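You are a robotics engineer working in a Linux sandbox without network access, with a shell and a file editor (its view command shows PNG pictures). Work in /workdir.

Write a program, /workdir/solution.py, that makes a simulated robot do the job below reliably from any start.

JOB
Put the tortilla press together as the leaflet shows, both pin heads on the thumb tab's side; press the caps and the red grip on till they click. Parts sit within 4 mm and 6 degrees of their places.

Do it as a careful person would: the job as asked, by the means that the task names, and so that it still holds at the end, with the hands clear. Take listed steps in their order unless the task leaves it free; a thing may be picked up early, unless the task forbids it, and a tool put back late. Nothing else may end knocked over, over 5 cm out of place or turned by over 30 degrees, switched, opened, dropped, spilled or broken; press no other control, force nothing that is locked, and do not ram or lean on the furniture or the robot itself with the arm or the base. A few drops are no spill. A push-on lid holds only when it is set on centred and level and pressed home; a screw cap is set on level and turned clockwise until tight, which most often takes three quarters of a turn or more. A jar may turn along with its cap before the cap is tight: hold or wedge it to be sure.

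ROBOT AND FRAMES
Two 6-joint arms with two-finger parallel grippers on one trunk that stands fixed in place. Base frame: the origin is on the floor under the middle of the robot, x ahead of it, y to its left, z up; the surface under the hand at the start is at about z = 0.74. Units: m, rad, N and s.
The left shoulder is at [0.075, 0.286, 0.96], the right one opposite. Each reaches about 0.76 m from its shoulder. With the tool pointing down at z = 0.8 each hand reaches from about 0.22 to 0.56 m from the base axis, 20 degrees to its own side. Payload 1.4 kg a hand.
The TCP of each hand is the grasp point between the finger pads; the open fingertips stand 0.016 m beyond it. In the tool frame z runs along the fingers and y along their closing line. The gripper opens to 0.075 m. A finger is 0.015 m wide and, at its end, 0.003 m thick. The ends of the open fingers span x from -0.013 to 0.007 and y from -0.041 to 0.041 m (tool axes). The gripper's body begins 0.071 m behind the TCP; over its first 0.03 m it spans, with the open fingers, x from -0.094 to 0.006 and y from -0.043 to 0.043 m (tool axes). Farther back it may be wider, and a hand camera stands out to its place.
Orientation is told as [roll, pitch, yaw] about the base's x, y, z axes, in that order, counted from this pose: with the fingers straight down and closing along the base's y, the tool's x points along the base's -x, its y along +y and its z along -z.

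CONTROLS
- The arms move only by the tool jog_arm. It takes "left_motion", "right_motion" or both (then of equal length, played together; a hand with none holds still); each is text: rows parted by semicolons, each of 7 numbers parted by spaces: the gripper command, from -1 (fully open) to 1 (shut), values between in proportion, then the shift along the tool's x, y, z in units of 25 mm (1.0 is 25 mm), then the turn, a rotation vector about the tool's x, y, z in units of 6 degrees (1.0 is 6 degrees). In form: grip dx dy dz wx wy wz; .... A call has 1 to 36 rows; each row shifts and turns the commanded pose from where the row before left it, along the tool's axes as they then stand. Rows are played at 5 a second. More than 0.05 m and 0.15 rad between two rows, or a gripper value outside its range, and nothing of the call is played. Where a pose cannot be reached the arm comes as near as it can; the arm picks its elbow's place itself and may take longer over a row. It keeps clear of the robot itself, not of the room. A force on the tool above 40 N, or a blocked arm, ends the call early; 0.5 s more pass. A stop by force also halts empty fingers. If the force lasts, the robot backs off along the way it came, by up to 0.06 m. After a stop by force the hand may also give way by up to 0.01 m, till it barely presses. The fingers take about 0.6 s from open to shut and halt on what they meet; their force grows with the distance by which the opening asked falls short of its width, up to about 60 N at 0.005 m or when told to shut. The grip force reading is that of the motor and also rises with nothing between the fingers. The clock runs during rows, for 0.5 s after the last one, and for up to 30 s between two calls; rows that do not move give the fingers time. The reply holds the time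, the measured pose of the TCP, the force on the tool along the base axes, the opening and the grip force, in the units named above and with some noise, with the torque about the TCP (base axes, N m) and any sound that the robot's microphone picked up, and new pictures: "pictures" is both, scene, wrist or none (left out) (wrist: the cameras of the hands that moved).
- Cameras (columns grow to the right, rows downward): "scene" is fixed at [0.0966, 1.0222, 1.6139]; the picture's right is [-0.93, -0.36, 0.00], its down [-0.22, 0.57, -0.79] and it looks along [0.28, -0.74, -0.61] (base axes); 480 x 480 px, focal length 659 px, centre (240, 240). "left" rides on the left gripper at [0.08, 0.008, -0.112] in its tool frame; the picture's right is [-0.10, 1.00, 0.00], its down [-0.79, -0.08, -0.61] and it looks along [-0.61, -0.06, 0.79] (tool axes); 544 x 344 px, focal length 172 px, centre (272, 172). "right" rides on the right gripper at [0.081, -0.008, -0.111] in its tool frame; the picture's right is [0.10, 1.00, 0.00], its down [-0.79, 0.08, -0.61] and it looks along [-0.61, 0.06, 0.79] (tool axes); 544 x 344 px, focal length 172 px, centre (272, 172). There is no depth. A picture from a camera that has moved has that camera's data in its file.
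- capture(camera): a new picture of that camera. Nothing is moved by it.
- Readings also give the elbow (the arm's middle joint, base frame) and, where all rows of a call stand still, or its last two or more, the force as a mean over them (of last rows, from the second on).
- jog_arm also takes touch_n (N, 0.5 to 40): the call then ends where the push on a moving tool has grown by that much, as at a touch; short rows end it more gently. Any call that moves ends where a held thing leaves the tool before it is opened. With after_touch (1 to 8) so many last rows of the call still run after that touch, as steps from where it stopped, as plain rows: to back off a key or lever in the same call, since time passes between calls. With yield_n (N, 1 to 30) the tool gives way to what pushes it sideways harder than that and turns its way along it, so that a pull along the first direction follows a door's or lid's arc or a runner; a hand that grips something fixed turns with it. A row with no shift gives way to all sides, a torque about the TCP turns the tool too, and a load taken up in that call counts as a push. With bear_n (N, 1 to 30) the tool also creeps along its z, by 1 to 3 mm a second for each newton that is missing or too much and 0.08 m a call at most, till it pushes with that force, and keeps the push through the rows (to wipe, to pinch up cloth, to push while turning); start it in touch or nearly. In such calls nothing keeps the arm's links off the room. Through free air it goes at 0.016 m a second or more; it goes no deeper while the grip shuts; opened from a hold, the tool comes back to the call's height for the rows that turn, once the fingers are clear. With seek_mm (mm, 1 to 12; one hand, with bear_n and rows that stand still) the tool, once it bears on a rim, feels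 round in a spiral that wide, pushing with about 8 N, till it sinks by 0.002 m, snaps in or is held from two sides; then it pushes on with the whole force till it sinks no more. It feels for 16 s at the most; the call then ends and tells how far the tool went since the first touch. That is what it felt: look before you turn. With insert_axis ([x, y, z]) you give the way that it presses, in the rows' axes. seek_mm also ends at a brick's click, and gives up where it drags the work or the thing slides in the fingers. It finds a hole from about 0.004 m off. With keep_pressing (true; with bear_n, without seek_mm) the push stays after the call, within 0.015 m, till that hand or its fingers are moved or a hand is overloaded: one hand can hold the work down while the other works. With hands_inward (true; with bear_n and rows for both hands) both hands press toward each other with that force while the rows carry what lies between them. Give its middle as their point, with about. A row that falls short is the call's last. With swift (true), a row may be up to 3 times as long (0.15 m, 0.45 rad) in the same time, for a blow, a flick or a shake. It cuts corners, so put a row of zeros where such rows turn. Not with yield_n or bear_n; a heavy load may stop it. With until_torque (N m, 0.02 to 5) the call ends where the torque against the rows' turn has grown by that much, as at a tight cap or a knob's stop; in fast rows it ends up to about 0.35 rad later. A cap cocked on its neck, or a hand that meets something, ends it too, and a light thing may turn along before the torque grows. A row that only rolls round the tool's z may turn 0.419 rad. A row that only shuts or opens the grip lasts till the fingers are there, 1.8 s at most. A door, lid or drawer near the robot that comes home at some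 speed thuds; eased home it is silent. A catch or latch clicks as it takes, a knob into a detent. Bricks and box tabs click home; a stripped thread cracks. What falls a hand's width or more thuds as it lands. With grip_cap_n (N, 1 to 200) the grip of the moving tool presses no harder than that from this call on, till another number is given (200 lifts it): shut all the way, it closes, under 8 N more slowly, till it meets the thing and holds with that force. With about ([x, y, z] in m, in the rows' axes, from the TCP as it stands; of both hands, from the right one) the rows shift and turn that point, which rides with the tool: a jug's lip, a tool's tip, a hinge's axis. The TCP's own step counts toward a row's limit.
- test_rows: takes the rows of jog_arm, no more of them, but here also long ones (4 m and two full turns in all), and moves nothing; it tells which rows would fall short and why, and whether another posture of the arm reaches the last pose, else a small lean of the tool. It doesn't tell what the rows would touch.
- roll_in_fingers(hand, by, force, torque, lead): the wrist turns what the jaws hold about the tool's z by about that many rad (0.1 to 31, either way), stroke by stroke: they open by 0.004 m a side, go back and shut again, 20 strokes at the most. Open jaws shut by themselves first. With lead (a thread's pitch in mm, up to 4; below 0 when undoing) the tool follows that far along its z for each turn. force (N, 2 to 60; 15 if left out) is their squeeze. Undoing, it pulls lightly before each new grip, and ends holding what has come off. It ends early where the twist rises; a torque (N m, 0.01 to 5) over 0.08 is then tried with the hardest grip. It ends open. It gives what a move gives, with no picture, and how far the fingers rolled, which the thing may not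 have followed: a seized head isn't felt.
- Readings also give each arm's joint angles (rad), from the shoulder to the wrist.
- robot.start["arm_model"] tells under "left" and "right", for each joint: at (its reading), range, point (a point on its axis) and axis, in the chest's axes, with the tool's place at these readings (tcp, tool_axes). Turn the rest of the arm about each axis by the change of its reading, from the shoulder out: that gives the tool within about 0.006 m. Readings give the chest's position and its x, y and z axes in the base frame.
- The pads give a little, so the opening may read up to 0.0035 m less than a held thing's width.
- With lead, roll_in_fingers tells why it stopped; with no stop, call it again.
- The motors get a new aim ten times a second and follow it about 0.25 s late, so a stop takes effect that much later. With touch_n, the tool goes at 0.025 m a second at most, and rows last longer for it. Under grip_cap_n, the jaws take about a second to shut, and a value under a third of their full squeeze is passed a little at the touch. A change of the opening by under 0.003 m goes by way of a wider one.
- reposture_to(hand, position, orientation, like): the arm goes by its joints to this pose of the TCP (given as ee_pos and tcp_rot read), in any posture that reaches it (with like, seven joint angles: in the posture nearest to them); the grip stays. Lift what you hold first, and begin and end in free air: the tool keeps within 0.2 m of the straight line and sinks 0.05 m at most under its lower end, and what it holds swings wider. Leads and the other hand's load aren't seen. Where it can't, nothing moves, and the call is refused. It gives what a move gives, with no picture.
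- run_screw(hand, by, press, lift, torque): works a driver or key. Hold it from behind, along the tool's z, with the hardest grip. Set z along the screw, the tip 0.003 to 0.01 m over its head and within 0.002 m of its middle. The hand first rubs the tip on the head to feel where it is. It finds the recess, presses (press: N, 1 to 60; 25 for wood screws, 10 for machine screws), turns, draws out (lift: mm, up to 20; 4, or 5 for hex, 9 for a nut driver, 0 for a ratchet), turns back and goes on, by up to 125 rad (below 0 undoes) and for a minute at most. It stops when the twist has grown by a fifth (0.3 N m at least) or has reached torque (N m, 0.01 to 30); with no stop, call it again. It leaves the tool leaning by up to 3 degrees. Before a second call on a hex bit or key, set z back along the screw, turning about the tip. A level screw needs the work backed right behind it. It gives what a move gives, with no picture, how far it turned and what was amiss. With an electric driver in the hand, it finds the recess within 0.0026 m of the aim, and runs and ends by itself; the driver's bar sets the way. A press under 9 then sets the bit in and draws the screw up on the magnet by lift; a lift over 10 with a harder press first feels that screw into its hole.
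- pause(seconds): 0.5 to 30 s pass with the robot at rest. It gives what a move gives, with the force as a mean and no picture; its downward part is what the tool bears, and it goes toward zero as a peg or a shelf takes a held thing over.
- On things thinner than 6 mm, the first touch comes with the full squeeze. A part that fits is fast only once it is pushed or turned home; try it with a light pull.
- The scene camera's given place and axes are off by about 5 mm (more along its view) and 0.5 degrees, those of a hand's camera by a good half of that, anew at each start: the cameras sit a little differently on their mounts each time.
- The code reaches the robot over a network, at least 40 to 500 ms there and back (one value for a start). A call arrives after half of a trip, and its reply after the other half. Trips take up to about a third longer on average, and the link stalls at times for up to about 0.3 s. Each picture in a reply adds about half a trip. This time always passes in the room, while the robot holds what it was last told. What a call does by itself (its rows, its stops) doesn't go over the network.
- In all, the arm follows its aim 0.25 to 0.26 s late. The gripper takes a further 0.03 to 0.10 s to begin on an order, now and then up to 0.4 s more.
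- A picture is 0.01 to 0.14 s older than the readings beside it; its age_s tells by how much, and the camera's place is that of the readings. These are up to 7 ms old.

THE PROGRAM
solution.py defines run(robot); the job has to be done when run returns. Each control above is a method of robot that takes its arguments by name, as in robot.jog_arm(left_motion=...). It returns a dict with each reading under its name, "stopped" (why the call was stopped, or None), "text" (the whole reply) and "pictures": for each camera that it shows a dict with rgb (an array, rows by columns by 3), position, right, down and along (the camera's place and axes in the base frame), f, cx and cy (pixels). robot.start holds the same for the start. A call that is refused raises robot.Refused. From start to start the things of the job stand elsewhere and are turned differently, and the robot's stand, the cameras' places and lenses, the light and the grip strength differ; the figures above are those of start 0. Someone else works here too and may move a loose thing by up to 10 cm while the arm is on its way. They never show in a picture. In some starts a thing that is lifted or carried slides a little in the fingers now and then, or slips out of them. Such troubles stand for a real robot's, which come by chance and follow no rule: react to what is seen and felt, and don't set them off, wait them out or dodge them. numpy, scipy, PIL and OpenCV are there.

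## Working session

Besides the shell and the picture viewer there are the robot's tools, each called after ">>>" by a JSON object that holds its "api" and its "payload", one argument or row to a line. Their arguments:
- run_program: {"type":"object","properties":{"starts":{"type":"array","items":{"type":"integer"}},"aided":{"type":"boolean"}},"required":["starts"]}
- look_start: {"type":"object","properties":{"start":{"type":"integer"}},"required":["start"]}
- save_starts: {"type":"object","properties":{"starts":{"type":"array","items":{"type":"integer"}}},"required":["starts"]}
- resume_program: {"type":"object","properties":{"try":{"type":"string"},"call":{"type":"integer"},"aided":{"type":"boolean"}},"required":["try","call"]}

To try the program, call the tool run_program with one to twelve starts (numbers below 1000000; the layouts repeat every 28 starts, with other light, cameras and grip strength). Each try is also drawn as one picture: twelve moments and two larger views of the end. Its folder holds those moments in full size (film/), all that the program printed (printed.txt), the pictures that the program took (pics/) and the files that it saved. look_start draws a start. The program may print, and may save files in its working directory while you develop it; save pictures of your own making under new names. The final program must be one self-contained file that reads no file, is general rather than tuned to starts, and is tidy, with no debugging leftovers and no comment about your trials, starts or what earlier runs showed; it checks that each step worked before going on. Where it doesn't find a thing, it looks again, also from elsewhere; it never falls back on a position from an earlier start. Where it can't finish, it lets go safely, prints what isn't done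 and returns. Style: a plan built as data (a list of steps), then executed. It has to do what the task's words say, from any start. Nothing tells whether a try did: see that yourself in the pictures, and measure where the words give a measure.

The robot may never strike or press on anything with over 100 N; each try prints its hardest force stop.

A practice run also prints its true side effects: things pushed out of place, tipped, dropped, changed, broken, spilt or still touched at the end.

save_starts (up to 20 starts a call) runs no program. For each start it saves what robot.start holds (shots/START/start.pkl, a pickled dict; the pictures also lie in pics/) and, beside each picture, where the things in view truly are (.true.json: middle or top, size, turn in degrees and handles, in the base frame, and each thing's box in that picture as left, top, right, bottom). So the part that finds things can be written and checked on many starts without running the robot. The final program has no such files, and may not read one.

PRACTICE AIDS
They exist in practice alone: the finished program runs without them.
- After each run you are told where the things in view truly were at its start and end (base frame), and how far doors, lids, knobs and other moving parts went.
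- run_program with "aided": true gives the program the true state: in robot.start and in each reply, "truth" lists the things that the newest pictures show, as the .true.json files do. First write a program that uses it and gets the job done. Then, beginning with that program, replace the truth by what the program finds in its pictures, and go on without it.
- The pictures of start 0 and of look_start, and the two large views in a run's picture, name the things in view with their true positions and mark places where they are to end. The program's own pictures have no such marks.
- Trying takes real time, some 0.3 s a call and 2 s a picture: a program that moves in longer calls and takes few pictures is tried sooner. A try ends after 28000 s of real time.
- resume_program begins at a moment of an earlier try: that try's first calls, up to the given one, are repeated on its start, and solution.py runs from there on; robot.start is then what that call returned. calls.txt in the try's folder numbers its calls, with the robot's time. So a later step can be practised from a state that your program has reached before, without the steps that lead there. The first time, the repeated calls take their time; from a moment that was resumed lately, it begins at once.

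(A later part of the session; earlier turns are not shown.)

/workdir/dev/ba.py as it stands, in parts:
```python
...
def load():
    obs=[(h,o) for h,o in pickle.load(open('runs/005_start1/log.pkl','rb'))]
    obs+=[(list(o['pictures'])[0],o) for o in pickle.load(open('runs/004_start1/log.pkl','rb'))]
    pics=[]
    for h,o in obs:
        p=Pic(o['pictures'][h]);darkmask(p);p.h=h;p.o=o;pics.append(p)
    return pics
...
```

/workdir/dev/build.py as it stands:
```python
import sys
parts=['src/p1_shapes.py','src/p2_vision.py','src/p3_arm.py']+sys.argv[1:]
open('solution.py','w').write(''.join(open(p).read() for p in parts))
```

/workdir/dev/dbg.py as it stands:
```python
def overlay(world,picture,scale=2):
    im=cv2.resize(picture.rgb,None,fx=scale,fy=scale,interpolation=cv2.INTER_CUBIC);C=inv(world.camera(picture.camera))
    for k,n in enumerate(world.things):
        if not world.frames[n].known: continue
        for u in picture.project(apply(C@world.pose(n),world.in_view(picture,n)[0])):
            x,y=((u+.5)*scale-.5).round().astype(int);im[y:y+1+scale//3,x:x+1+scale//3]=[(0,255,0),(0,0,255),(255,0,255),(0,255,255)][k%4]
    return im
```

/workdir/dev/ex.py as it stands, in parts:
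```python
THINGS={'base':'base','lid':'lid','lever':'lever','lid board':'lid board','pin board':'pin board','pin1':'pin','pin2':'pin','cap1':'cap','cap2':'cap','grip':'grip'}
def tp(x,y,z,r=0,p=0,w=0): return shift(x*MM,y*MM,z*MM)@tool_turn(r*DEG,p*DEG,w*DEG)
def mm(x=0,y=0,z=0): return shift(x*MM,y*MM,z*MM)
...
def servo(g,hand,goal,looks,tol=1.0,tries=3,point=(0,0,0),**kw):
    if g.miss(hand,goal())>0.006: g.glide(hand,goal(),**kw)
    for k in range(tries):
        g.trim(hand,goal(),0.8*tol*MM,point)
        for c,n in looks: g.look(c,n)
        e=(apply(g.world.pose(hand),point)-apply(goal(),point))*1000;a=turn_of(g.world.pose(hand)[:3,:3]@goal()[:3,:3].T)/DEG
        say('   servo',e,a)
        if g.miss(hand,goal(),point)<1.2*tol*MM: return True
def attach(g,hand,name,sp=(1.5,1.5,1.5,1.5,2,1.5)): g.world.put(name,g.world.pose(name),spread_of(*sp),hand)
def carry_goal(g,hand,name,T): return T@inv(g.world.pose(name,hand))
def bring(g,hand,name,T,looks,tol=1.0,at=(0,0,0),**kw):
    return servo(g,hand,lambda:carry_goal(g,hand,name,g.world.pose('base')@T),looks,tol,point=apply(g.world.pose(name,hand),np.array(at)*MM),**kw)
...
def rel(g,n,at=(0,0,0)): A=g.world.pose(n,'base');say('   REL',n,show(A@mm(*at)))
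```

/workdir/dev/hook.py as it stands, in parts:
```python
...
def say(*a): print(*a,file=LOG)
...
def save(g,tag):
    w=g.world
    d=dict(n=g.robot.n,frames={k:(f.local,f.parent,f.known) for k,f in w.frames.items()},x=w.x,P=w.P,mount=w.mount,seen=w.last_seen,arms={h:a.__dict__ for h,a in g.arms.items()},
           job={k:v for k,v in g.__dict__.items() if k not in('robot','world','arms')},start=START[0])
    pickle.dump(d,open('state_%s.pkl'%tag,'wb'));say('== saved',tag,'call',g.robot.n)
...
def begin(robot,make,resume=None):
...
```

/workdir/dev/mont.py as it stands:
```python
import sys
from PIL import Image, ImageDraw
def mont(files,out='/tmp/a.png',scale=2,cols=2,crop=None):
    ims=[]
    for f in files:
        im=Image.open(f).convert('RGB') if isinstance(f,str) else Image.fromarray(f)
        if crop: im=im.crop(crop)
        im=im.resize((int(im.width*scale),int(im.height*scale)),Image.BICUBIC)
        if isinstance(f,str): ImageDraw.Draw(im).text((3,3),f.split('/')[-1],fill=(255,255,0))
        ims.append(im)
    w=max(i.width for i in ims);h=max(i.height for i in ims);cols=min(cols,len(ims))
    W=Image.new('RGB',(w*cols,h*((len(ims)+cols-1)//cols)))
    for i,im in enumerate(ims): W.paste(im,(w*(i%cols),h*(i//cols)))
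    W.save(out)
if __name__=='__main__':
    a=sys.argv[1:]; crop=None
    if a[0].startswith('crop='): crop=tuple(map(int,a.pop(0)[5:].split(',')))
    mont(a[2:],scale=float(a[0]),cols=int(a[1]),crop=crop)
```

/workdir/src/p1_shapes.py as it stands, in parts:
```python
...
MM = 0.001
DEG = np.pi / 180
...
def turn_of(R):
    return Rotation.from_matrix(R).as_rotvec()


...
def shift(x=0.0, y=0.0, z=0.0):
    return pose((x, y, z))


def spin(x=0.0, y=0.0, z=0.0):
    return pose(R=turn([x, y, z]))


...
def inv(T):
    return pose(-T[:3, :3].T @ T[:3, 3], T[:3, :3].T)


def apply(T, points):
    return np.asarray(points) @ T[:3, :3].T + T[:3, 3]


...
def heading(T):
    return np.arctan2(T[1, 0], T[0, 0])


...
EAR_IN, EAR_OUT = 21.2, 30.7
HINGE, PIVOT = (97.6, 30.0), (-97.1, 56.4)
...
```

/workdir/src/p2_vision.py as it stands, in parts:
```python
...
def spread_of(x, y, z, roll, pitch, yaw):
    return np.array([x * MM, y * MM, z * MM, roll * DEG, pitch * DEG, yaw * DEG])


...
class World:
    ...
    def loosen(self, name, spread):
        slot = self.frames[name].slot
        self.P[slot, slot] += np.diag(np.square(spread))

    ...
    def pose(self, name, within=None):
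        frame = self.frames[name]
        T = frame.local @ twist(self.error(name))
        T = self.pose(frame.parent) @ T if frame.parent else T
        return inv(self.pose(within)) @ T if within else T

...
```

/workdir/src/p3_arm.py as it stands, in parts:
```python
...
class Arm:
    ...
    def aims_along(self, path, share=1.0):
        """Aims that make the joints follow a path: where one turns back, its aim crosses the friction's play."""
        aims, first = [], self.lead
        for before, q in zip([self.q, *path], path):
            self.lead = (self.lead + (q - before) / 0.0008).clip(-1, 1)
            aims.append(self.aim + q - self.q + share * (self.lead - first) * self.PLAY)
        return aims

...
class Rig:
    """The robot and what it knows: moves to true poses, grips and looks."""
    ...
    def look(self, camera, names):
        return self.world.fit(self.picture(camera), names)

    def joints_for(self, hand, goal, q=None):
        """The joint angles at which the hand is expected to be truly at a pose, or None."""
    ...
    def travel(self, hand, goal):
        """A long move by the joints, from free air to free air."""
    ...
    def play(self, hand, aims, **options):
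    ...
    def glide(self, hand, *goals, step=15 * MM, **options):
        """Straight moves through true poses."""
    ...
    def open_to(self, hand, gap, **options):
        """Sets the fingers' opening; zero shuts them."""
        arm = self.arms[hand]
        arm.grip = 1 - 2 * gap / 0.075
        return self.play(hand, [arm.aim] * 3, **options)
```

```bash
cd /workdir; D=runs/017_start0; sed -n 7,22p $D/dev.txt | cut -c1-200; python3 - <<E
import pickle,numpy as np
np.set_printoptions(linewidth=200,suppress=True,precision=2)
for l,t,s in pickle.load(open('$D/log.pkl','rb')): print((l*1000).round(),t)
E
```

```text
7 jog_ r p[ 485.7 -217.3  963.1] gap 0.0 F[-3.4, -0.7, -1.7] 
8 repo r p[ 288.2 -332.8  838.1] gap 0.0 F[3.0, -0.5, -1.4] 
9 jog_ r p[ 298.5 -330.7  838.5] gap 0.0 F[3.8, -0.4, -0.9] 
10 jog_ r p[ 292.4 -327.8  756.7] gap 0.0 F[0.3, -0.4, 5.7] 
11 jog_ r p[ 291.2 -327.6  757. ] gap 0.0 F[-0.1, 1.1, 5.1] 
12 jog_ r p[ 290.9 -327.7  756.9] gap 0.0 F[0.6, 0.3, 7.9] 
13 jog_ r p[ 291.  -326.4  756.9] gap 0.0 F[1.2, -2.6, 11.2] 
14 jog_ r p[ 292.2 -327.2  756.5] gap 0.0 F[-1.4, -0.5, 9.5] 
15 jog_ r p[ 291.2 -329.3  756. ] gap 0.0 F[0.5, 3.0, 10.6] 
16 jog_ r p[ 288.1 -327.7  756.1] gap 0.0 F[3.5, -0.2, 15.9] 
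17 jog_ r p[ 290.7 -327.8  756.7] gap 0.0 F[1.2, 0.3, 9.3] 
18 jog_ r p[ 296.8 -329.8  833. ] gap 0.0 F[-0.3, 0.1, -1.7] 
19 repo r p[ 292.6 -329.7  837.5] gap 0.0 F[1.9, -1.9, 0.4] 
20 jog_ r p[ 299.2 -330.   839.7] gap 0.0 F[3.3, -1.7, 0.4] 
21 jog_ r p[ 294.5 -329.4  809.7] gap 0.0 F[0.8, -0.9, 2.6]  right hand out of reach, approached as far as the arm can: row 3 (row 3: the arm would meet the robot's body; short by 0.013 m and 0.0 rad)
22 jog_ r p[ 281.1 -328.1  853. ] gap 0.0 F[-0.2, 1.5, -2.7] 
[  0.  13.   7. -12.  14.   1.] [-0.28  1.02  0.39 -0.25  0.32  0.02]
[  0.  26.  13. -12.  26.  -1.] [-0.07  1.74  1.04 -0.18  0.38 -0.02]
[ 4. 34. 19. -7.  4. -1.] [ 0.6   2.68  1.99  0.01  0.07 -0.02]
[  1.  29.   4. -34.  25. -10.] [ 0.21  1.75  0.49 -0.61  0.28 -0.12]
[ -5.  35.  14. -29.  76.  -1.] [-0.7   2.15  0.96 -0.46  0.96  0.01]
[-3. 49. 36.  8. 57.  9.] [-0.05  3.99  3.18  0.23  0.81  0.13]
[ 0. 22. 15. -9. 26. -0.] [-0.09  2.19  1.49 -0.05  0.5   0.04]
[   4.  168.  140. -335.    2.    4.] [-0.29 -0.56 -0.87 -0.22  0.19 -0.09]
[   5.   90.  168. -279.    5.    7.] [-0.14 -0.48 -1.15 -0.45  0.12 -0.08]
[  10.   29.  188. -243.    1.    9.] [-0.12 -0.57 -1.15 -0.21  0.04 -0.02]
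[   1.    6.  208. -223.    4.    4.] [-0.09 -0.5  -1.56 -0.72  0.05 -0.04]
[   8.  -25.  235. -219.   15.   11.] [-0.07 -0.3  -1.06 -0.4   0.06 -0.01]
[   1.  -19.  173. -117.    9.   -2.] [-0.04 -0.23 -1.2  -0.56  0.1  -0.06]
[  0.  13.  23. -14.   2.  -2.] [ 0.04 -0.16 -1.14 -0.58  0.04 -0.06]
[-2. 13.  5. -8. 10. -5.] [-0.01  0.16  0.07 -0.09  0.13 -0.05]
[  2.  22.   7. -14.  22. -10.] [-0.25  0.87  0.3  -0.35  0.35 -0.17]
[  4.  35.  16. -21.  10.  -8.] [ 0.45  2.59  1.6  -0.32  0.22 -0.06]
[  1.  30.  -2. -52.  30. -15.] [ 0.4   1.27 -0.29 -1.06  0.07 -0.1 ]
[ -5.  37.   7. -49.  81. -28.] [-0.66  2.28  1.02 -0.64  0.95 -0.32]
[ -2.  48.  34. -14.  64. -17.] [ 0.07  3.27  2.25 -0.24  0.63 -0.17]
[  0.  23.   7. -17.  29.  -9.] [-0.16  1.44  0.86 -0.22  0.41 -0.13]
```

```bash
cd /workdir
cat > dev/e7.py <<'E'

def run(robot):
    g=begin(robot,lambda r:Rig(r,THINGS),'/workdir/runs/017_start0/state_lidin.pkl');w=g.world;P=w.pose;h='right';n='pin1'
    g.glide(h,mm(z=70)@P(h))
    g.travel('left',P('base')@tp(140,150,90,0,-20,0))
    G=lambda:shift(*P(n)[:3,3])@spin(z=heading(P(n)))@tp(0,27,0,0,-25,90)@mm(z=-9)
    L=[(h,[n,'pin2','pin board'])]
    g.travel(h,mm(z=80)@G());g.open_to(h,0.026);g.look(*L[0])
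    servo(g,h,lambda:mm(z=22)@G(),L,1.5)
    servo(g,h,G,L,1.5,step=0.006,tries=2)
    g.open_to(h,0);attach(g,h,n,(2,2,2,3,0.1,3));g.look(h,[n])
    g.glide(h,mm(z=50)@P(h),step=0.01);w.loosen(n,spread_of(1,1,1,2,0,1));g.look(h,[n])
    save(g,'pinup')
    T=lambda d:mm(HINGE[0],-EAR_OUT-87+d,HINGE[1]);L=[(h,[n,'base','lid']),('left',[n,'base','lid'])]
    g.glide(h,carry_goal(g,h,n,P('base')@mm(z=25)@T(-15)))
    for c in L: g.look(*c)
    bring(g,h,n,T(-4),L,0.8,at=(0,87,0),step=0.006);rel(g,n,(0,87,0))
    save(g,'pinat')
    a=g.arms[h];axis=P(n,h)[:3,1]
    g.play(h,[a.aim]*3,bear_n=5,seek_mm=4,insert_axis=axis.tolist())
    w.loosen(n,spread_of(1,1,1,2,0,1));w.loosen('base',spread_of(2,2,0,0,0,1));w.loosen('lid',spread_of(1,1,.5,.3,.3,1))
    for c in L: g.look(*c)
    rel(g,n,(0,87,0));save(g,'seek')
E
python3 dev/build.py dev/hook.py dev/ex.py dev/e7.py; cat > dev/tl.sh <<'E'
#!/bin/bash
# short view of the newest log: tl.sh [from-pattern] [width]
D=$(ls -d /workdir/runs/* | tail -1); echo $D; sed -n "/${1:-.}/,\$p" $D/dev.txt | sed -E 's/(\| )?([a-z0-9 ]+ [01]\.[0-9]{2}) \[[^]]*\] \[[^]]*\]/\2/g' | cut -c1-${2:-330}
E
chmod +x dev/tl.sh
```

```text
(no output)
```

>>> {"api": "resume_program", "payload": {
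  "try": "017_start0",
  "call": 166
}}

```text
start 0: the program ran to its end; ended at 292 s after 63 calls; force stops 0; side effects: press pin0 is still touched; picture: runs/018_start0/film.png
truly, at the start (base frame, m): press base middle [0.528, -0.013, 0.775], turned -88.0 degrees; press lid middle [0.519, 0.335, 0.769], turned -81.0 degrees; press lever middle [0.529, 0.212, 0.767], turned -81.0 degrees; brass pin middle [0.442, -0.211, 0.757], turned -179.0 degrees; brass pin middle [0.497, -0.21, 0.757], turned -179.0 degrees; lever grip middle [0.604, -0.204, 0.759], turned -179.0 degrees; pin cap middle [0.55, -0.161, 0.757], turned -179.0 degrees; pin cap middle [0.552, -0.221, 0.757], turned -179.0 degrees; lid board middle [0.516, 0.297, 0.748], turned -81.0 degrees; pin board middle [0.517, -0.205, 0.746], turned -89.0 degrees
truly, at the end (base frame, m): press base middle [0.342, 0.005, 0.775], turned -88.0 degrees; press lid middle [0.355, 0.001, 0.773], turned -88.0 degrees; press lever middle [0.529, 0.213, 0.767], turned -81.0 degrees; brass pin middle [0.441, -0.067, 0.776], turned 16.0 degrees; brass pin middle [0.497, -0.21, 0.757], turned 4.0 degrees; lever grip middle [0.603, -0.204, 0.759], turned -179.0 degrees; pin cap middle [0.55, -0.161, 0.757], turned -179.0 degrees; pin cap middle [0.551, -0.221, 0.757], turned -179.0 degrees; pin board middle [0.517, -0.205, 0.746], turned -89.0 degrees; lid board middle [0.516, 0.297, 0.748], turned -81.0 degrees; tortilla press leaflet middle [0.782, -0.041, 0.873], turned -91.0 degrees
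```

```bash
cd /workdir; dev/tl.sh
```

```text
/workdir/runs/018_start0
167 jog_ r p[ 475.1 -138.6  892. ] gap 74.9 F[-0.5, 0.8, -2.3] 
168 repo l p[481.6 153.9 838.7] gap 36.1 F[-1.4, 1.9, 0.4] 
169 jog_ l p[482.5 150.7 839. ] gap 36.1 F[-1.3, 1.9, 0.7] 
170 repo r p[ 439.4 -236.7  837.7] gap 74.9 F[5.3, 0.2, -1.5] 
171 jog_ r p[ 443.1 -232.6  839.2] gap 74.9 F[5.1, 1.0, -0.4] 
172 jog_ r p[ 442.  -232.3  839.2] gap 25.6 F[3.0, 0.2, 0.0] 
   173 look right d2.0/1.3 pin1 0.51 pin2 0.65 pin board 0.79
174 jog_ r p[ 443.4 -231.   790.6] gap 25.6 F[0.3, 0.5, 2.2] 
   trim 1 calls 2.2 -> 1.0
   176 look right d1.3/0.1 pin1 0.41 pin2 0.53 pin board 0.74
   servo [0.2 1.6 0.4] [ 0.  -0.   0.1]
177 jog_ r p[ 440.5 -234.3  764.6] gap 25.6 F[0.1, 0.8, 2.6] 
   trim 4 calls 2.6 -> 0.4
   182 look right d1.4/0.5 pin1 0.50 pin2 0.57 pin board 0.73
   servo [-0.  -0.3 -0.5] [ 0.1 -0.1 -1. ]
183 jog_ r p[ 442.3 -231.9  766.1] gap 6.5 F[-2.4, -0.3, 0.8] 
   184 look right d0.0/0.0 pin1 0.68
185 jog_ r p[ 440.2 -232.   812.7] gap 6.5 F[-0.8, -0.3, -3.1] 
   186 look right d0.0/0.0 pin1 0.84
== saved pinup call 186
187 jog_ r p[ 434.  -110.3  805.8] gap 6.5 F[-5.3, -3.3, 0.4] 
   188 look right d4.5/0.8 pin1 0.82 base 0.81 lid 0.77
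   189 look left d3.5/0.8 base 0.67 lid 0.63
190 jog_ r p[440.6 -98.5 778.3] gap 6.5 F[-4.5, -2.0, 0.8] 
   trim 8 calls 2.9 -> 0.6
   199 look right d0.8/0.3 pin1 0.86 base 0.79 lid 0.80
   200 look left d0.5/0.3 base 0.65 lid 0.64
   servo [ 0.2  1.5 -0.1] [-0.3  0.1  0. ]
   trim 12 calls 1.5 -> 0.5
   213 look right d1.2/0.1 pin1 0.89 base 0.78 lid 0.81
   214 look left d0.3/0.2 base 0.64 lid 0.64
   servo [-0.6  2.4  0.6] [-0.  -0.1  0.1]
   trim 10 calls 2.5 -> 0.6
   225 look right d0.8/0.1 pin1 0.89 base 0.80 lid 0.80
   226 look left d0.4/0.1 pin1 0.72 base 0.65 lid 0.65
   servo [-0.6  1.2  0.4] [-0.4  0.1  0. ]
   REL pin1 [ 97.  -33.5  30.4] [-0.4  0.1  0. ]
== saved pinat call 226
227 jog_ r p[440.8 -86.9 786.2] gap 6.8 F[0.6, -0.4, -0.2] {'bear_n': 5, 'seek_mm': 4, 'insert_axis': [-0.8883576079134461, -0.014397600494234284, 0.45892643153593615]} the right tool went since the first touch: [-0.0003, 0.007, 0.0015] stopped in row 3 (right hand): it sank and bears again, or is held from two sides; the comman
   228 look right d1.8/0.2 pin1 0.90 base 0.79 lid 0.80
   229 look left d0.2/0.1 pin1 0.88 base 0.73 lid 0.63
   REL pin1 [100.6 -30.2  31.8] [-4.1  1.2 -3.8]
== saved seek call 229
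```

```bash
cd /workdir; grep '^227' runs/018_start0/dev.txt | cut -c180-; O=runs/018_start0/ov; python3 dev/mont.py crop=144,0,944,480 1 2 $O/182_right.jpg $O/186_right.jpg $O/225_right.jpg $O/226_left.jpg $O/228_right.jpg $O/229_left.jpg
```

```text
tool went since the first touch: [-0.0003, 0.007, 0.0015] stopped in row 3 (right hand): it sank and bears again, or is held from two sides; the commanded pose is now the measured one
```

View /tmp/a.png

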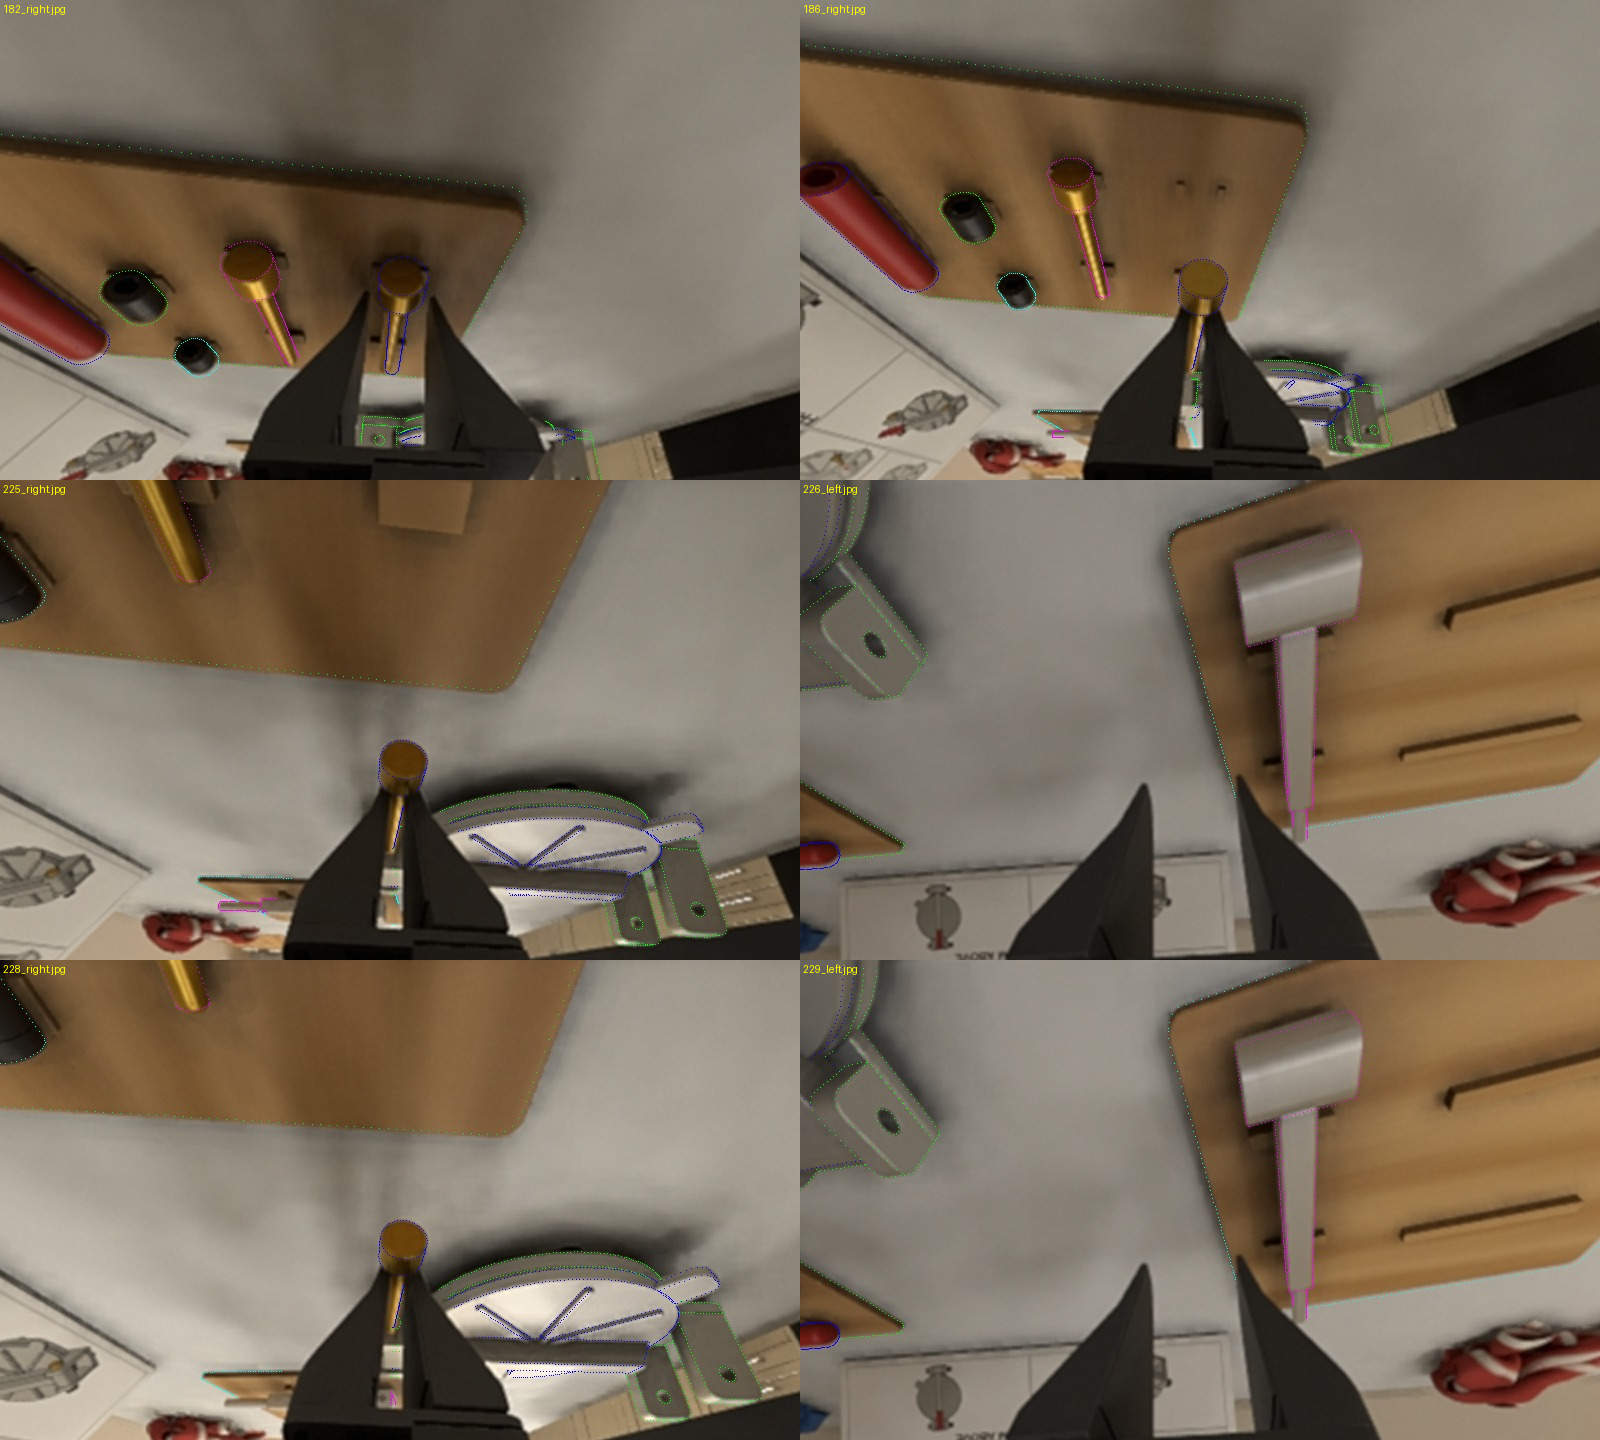

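```bash
cd /workdir
cat >> dev/ex.py <<'E'
def feed(g,h,n,T,d0,d1,tip,steps=30,step=2.5,owe=12,circle=1.5):
    w=g.world;a=g.arms[h];owed=0;k=0
    def state(): A=inv(T(0))@w.pose(n,'base');return A,(apply(A,tip)-tip)*1000
    for it in range(steps):
        A,e=state();d=e[1]
        if d>d1-0.5: return True
        adv=min(step,d1-d,owe-owed);off=np.zeros(2)
        if adv<0.5*step and d<d1-step: k+=1;off=circle*np.array([np.cos(2.4*k),np.sin(2.4*k)])*min(1.5,np.sqrt(k/4))
        goal=carry_goal(g,h,n,w.pose('base')@mm(off[0],0,off[1])@T(d+adv))
        QUIET[0]=1;q=g.joints_for(h,goal,a.q);before=a.q;aim=a.aims_along([q],0.7)[0];r=g.play(h,[a.aim+(aim-a.aim)*t for t in (0.5,0.85,1,1)]);QUIET[0]=0
        a.lead=a.lead*np.where(np.abs(a.q-before)<0.0015,0.8,1)
        A,e=state();owed=max(0,owed+adv-(e[1]-d));say('    feed',g.robot.n,e,turn_of(A[:3,:3])/DEG,'owed %.1f'%owed,off,a.force)
E
cat > dev/e8.py <<'E'

def run(robot):
    g=begin(robot,lambda r:Rig(r,THINGS),'/workdir/runs/018_start0/state_pinat.pkl');w=g.world;P=w.pose;h='right';n='pin1'
    T=lambda d:mm(HINGE[0],-EAR_OUT-87+d,HINGE[1]);L=[(h,[n,'base','lid']),('left',[n,'base','lid'])];tip=np.array([0,87*MM,0])
    g.glide('left',P('base')@tp(175,65,70,0,-22,0))
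    for c in L[::-1]: g.look(*c);rel(g,n,(0,87,0))
    rel(g,'lid',(97.2,0,9.9))
    for d0,d1 in ((-3,5),(5,16),(16,38)):
        ok=feed(g,h,n,T,d0,d1,tip,steps=16)
        w.loosen(n,spread_of(.3,.5,.3,1,0,.5));w.loosen('base',spread_of(1,1,0,0,0,.5));w.loosen('lid',spread_of(1,1,.2,.1,.1,.5))
        for c in L: g.look(*c)
        rel(g,n,(0,87,0));rel(g,'lid',(97.2,0,9.9))
        if not ok: break
    save(g,'fed')
E
python3 dev/build.py dev/hook.py dev/ex.py dev/e8.py
```

```text
(no output)
```

>>> {"api": "resume_program", "payload": {
  "try": "018_start0",
  "call": 226
}}

```text
start 0: the program ran to its end; ended at 307 s after 21 calls; force stops 0; side effects: press pin0 is still touched; picture: runs/019_start0/film.png
truly, at the start (base frame, m): press base middle [0.528, -0.013, 0.775], turned -88.0 degrees; press lid middle [0.519, 0.335, 0.769], turned -81.0 degrees; press lever middle [0.529, 0.212, 0.767], turned -81.0 degrees; brass pin middle [0.442, -0.211, 0.757], turned -179.0 degrees; brass pin middle [0.497, -0.21, 0.757], turned -179.0 degrees; lever grip middle [0.604, -0.204, 0.759], turned -179.0 degrees; pin cap middle [0.55, -0.161, 0.757], turned -179.0 degrees; pin cap middle [0.552, -0.221, 0.757], turned -179.0 degrees; lid board middle [0.516, 0.297, 0.748], turned -81.0 degrees; pin board middle [0.517, -0.205, 0.746], turned -89.0 degrees
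truly, at the end (base frame, m): press base middle [0.342, 0.002, 0.775], turned -90.0 degrees; press lid middle [0.355, -0.002, 0.773], turned -90.0 degrees; press lever middle [0.529, 0.213, 0.767], turned -81.0 degrees; brass pin middle [0.438, -0.073, 0.774], turned -21.0 degrees; brass pin middle [0.497, -0.21, 0.757], turned 4.0 degrees; lever grip middle [0.603, -0.204, 0.759], turned -179.0 degrees; pin cap middle [0.55, -0.161, 0.757], turned -179.0 degrees; pin cap middle [0.551, -0.221, 0.757], turned -179.0 degrees; pin board middle [0.517, -0.205, 0.746], turned -89.0 degrees; lid board middle [0.516, 0.297, 0.748], turned -81.0 degrees; tortilla press leaflet middle [0.782, -0.041, 0.873], turned -91.0 degrees
```

```bash
cd /workdir; dev/tl.sh; O=$(ls -d runs/* | tail -1)/ov; python3 dev/mont.py crop=0,0,800,480 1 2 $O/*_left.jpg
```

```text
/workdir/runs/019_start0
227 jog_ l p[514.3  57.9 821.4] gap 36.1 F[-7.1, 4.2, -1.0] 
   228 look left d1.2/0.2 pin1 0.89 base 0.77 lid 0.86
   REL pin1 [ 97.2 -33.5  29.5] [-0.5  0.2  0.1]
   229 look right d0.6/0.0 pin1 0.81 base 0.80 lid 0.81
   REL pin1 [ 97.2 -32.7  30.2] [-0.5  0.1  0.1]
   REL lid [95.9 -0.5 30.2] [-0.3  0.1  1. ]
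    feed 230 [ 0.2 -0.7 -0.2] [-0.4 -0.2  0.2] owed 1.1 [0. 0.] [ 1.8 -0.1  1.5]
    feed 231 [-0.5  0.8 -0.3] [-0.1  0.3 -0.1] owed 2.2 [0. 0.] [-4.  -2.5  1.2]
    feed 232 [-1.1  1.3 -1. ] [-0.1  0.3 -0.1] owed 4.2 [0. 0.] [-4.9 -1.4  1.1]
    feed 233 [-1.1  1.7 -1.5] [-0.1  0.4  0. ] owed 6.3 [0. 0.] [-5.2 -3.   0.7]
    feed 234 [-0.3  2.2 -1. ] [-0.2  0.4 -0.4] owed 8.3 [0. 0.] [-1.9 -2.8 -0.8]
    feed 235 [-0.5  2.9 -1.1] [-0.5  0.1 -0.2] owed 10.0 [0. 0.] [-1.5 -1.6 -2. ]
    feed 236 [-0.4  3.  -1.2] [-0.5  0.  -0.2] owed 11.9 [0. 0.] [-3.4 -3.9 -1.6]
    feed 237 [-0.2  2.8 -1.1] [-0.5 -0.   0. ] owed 12.2 [0. 0.] [-0.2 -1.5 -2.1]
    feed 238 [ 0.   2.3 -1.1] [-0.5 -0.  -0.1] owed 12.5 [0. 0.] [ 2.2 -0.4 -3.2]
    feed 239 [ 0.3  2.4 -1.2] [-0.1 -0.3  0.1] owed 11.9 [-0.6  0.5] [ 3.6  0.5 -3.1]
    feed 240 [ 0.7  1.7 -1.5] [-0.1 -0.2 -0.1] owed 12.7 [ 0.1 -1.1] [-2.  -1.5 -1.2]
    feed 241 [ 1.4  1.  -0.2] [ 0.3 -0.  -0.2] owed 12.7 [0.8 1. ] [-0.8 -0.8 -4.5]
    feed 242 [-0.2  2.1  1.4] [ 0.3 -0.2  0.2] owed 10.9 [-1.5 -0.3] [ 2.9 -0.4 -3.9]
    feed 243 [-0.   2.2  0.9] [ 0.4 -0.1 -0. ] owed 11.9 [ 1.4 -0.9] [-3.5 -3.3 -1.1]
    feed 244 [0.3 2.4 3. ] [ 0.2  0.3 -0.2] owed 11.8 [-0.5  1.8] [-3.3 -3.2 -1.9]
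    feed 245 [-0.3  2.4  2.4] [ 0.2  0.3 -0.1] owed 12.0 [-0.9 -1.8] [-0.3 -2.9  1.8]
   246 look right d1.2/0.2 pin1 0.82 base 0.80 lid 0.81
   247 look left d0.4/0.3 pin1 0.89 base 0.77 lid 0.88
   REL pin1 [ 98.6 -29.3  32.7] [ 0.1  0.3 -0.3]
   REL lid [96.1  0.1 30.2] [-0.3  0.   0.9]
== saved fed call 247
```

View /tmp/a.png

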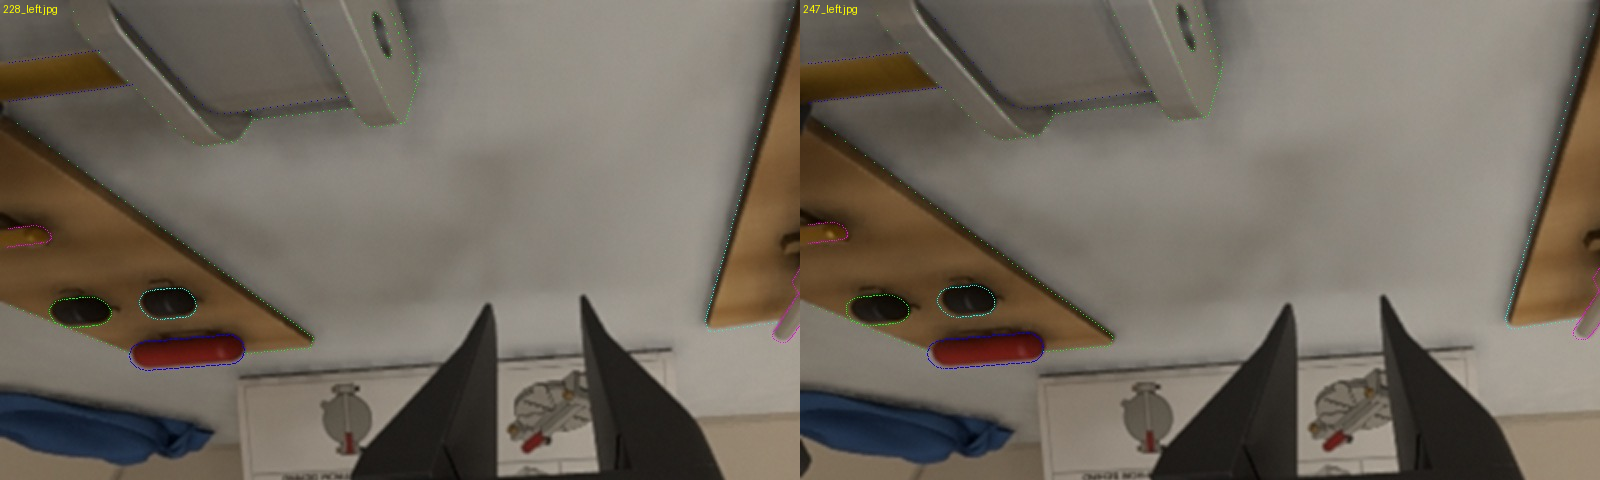

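```bash
cd /workdir; ls; wc -l src/*.py dev/*.py; ls runs | tail -20
```

```text
dev
pics
runs
shots
solution.py
src
start0
  242 src/p1_shapes.py
  345 src/p2_vision.py
  170 src/p3_arm.py
   13 dev/an3.py
   12 dev/an5.py
   13 dev/an5b.py
   17 dev/an5c.py
   29 dev/ba.py
   42 dev/ba2.py
    3 dev/build.py
    7 dev/dbg.py
   23 dev/e1.py
   11 dev/e2.py
   53 dev/e3.py
   16 dev/e4.py
   14 dev/e5.py
   35 dev/e6.py
   23 dev/e7.py
   14 dev/e8.py
   25 dev/err.py
   36 dev/ex.py
   38 dev/ex1.py
    9 dev/ex2.py
   10 dev/ex3.py
   37 dev/ex_arm.py
   17 dev/fing.py
   26 dev/fing2.py
   35 dev/geo.py
   47 dev/hook.py
   34 dev/lib0.py
   18 dev/mont.py
    6 dev/off.py
   18 dev/r1.py
   15 dev/t1.py
   22 dev/t2.py
    1 dev/viewlist.py
   41 dev/views.py
  122 dev/vis.py
 1639 total
009_start1
010_start0
011_start10
011_start12
011_start14
011_start17
011_start2
011_start20
011_start24
011_start26
011_start4
011_start7
012_start0
013_start0
014_start0
015_start0
016_start0
017_start0
018_start0
019_start0
```

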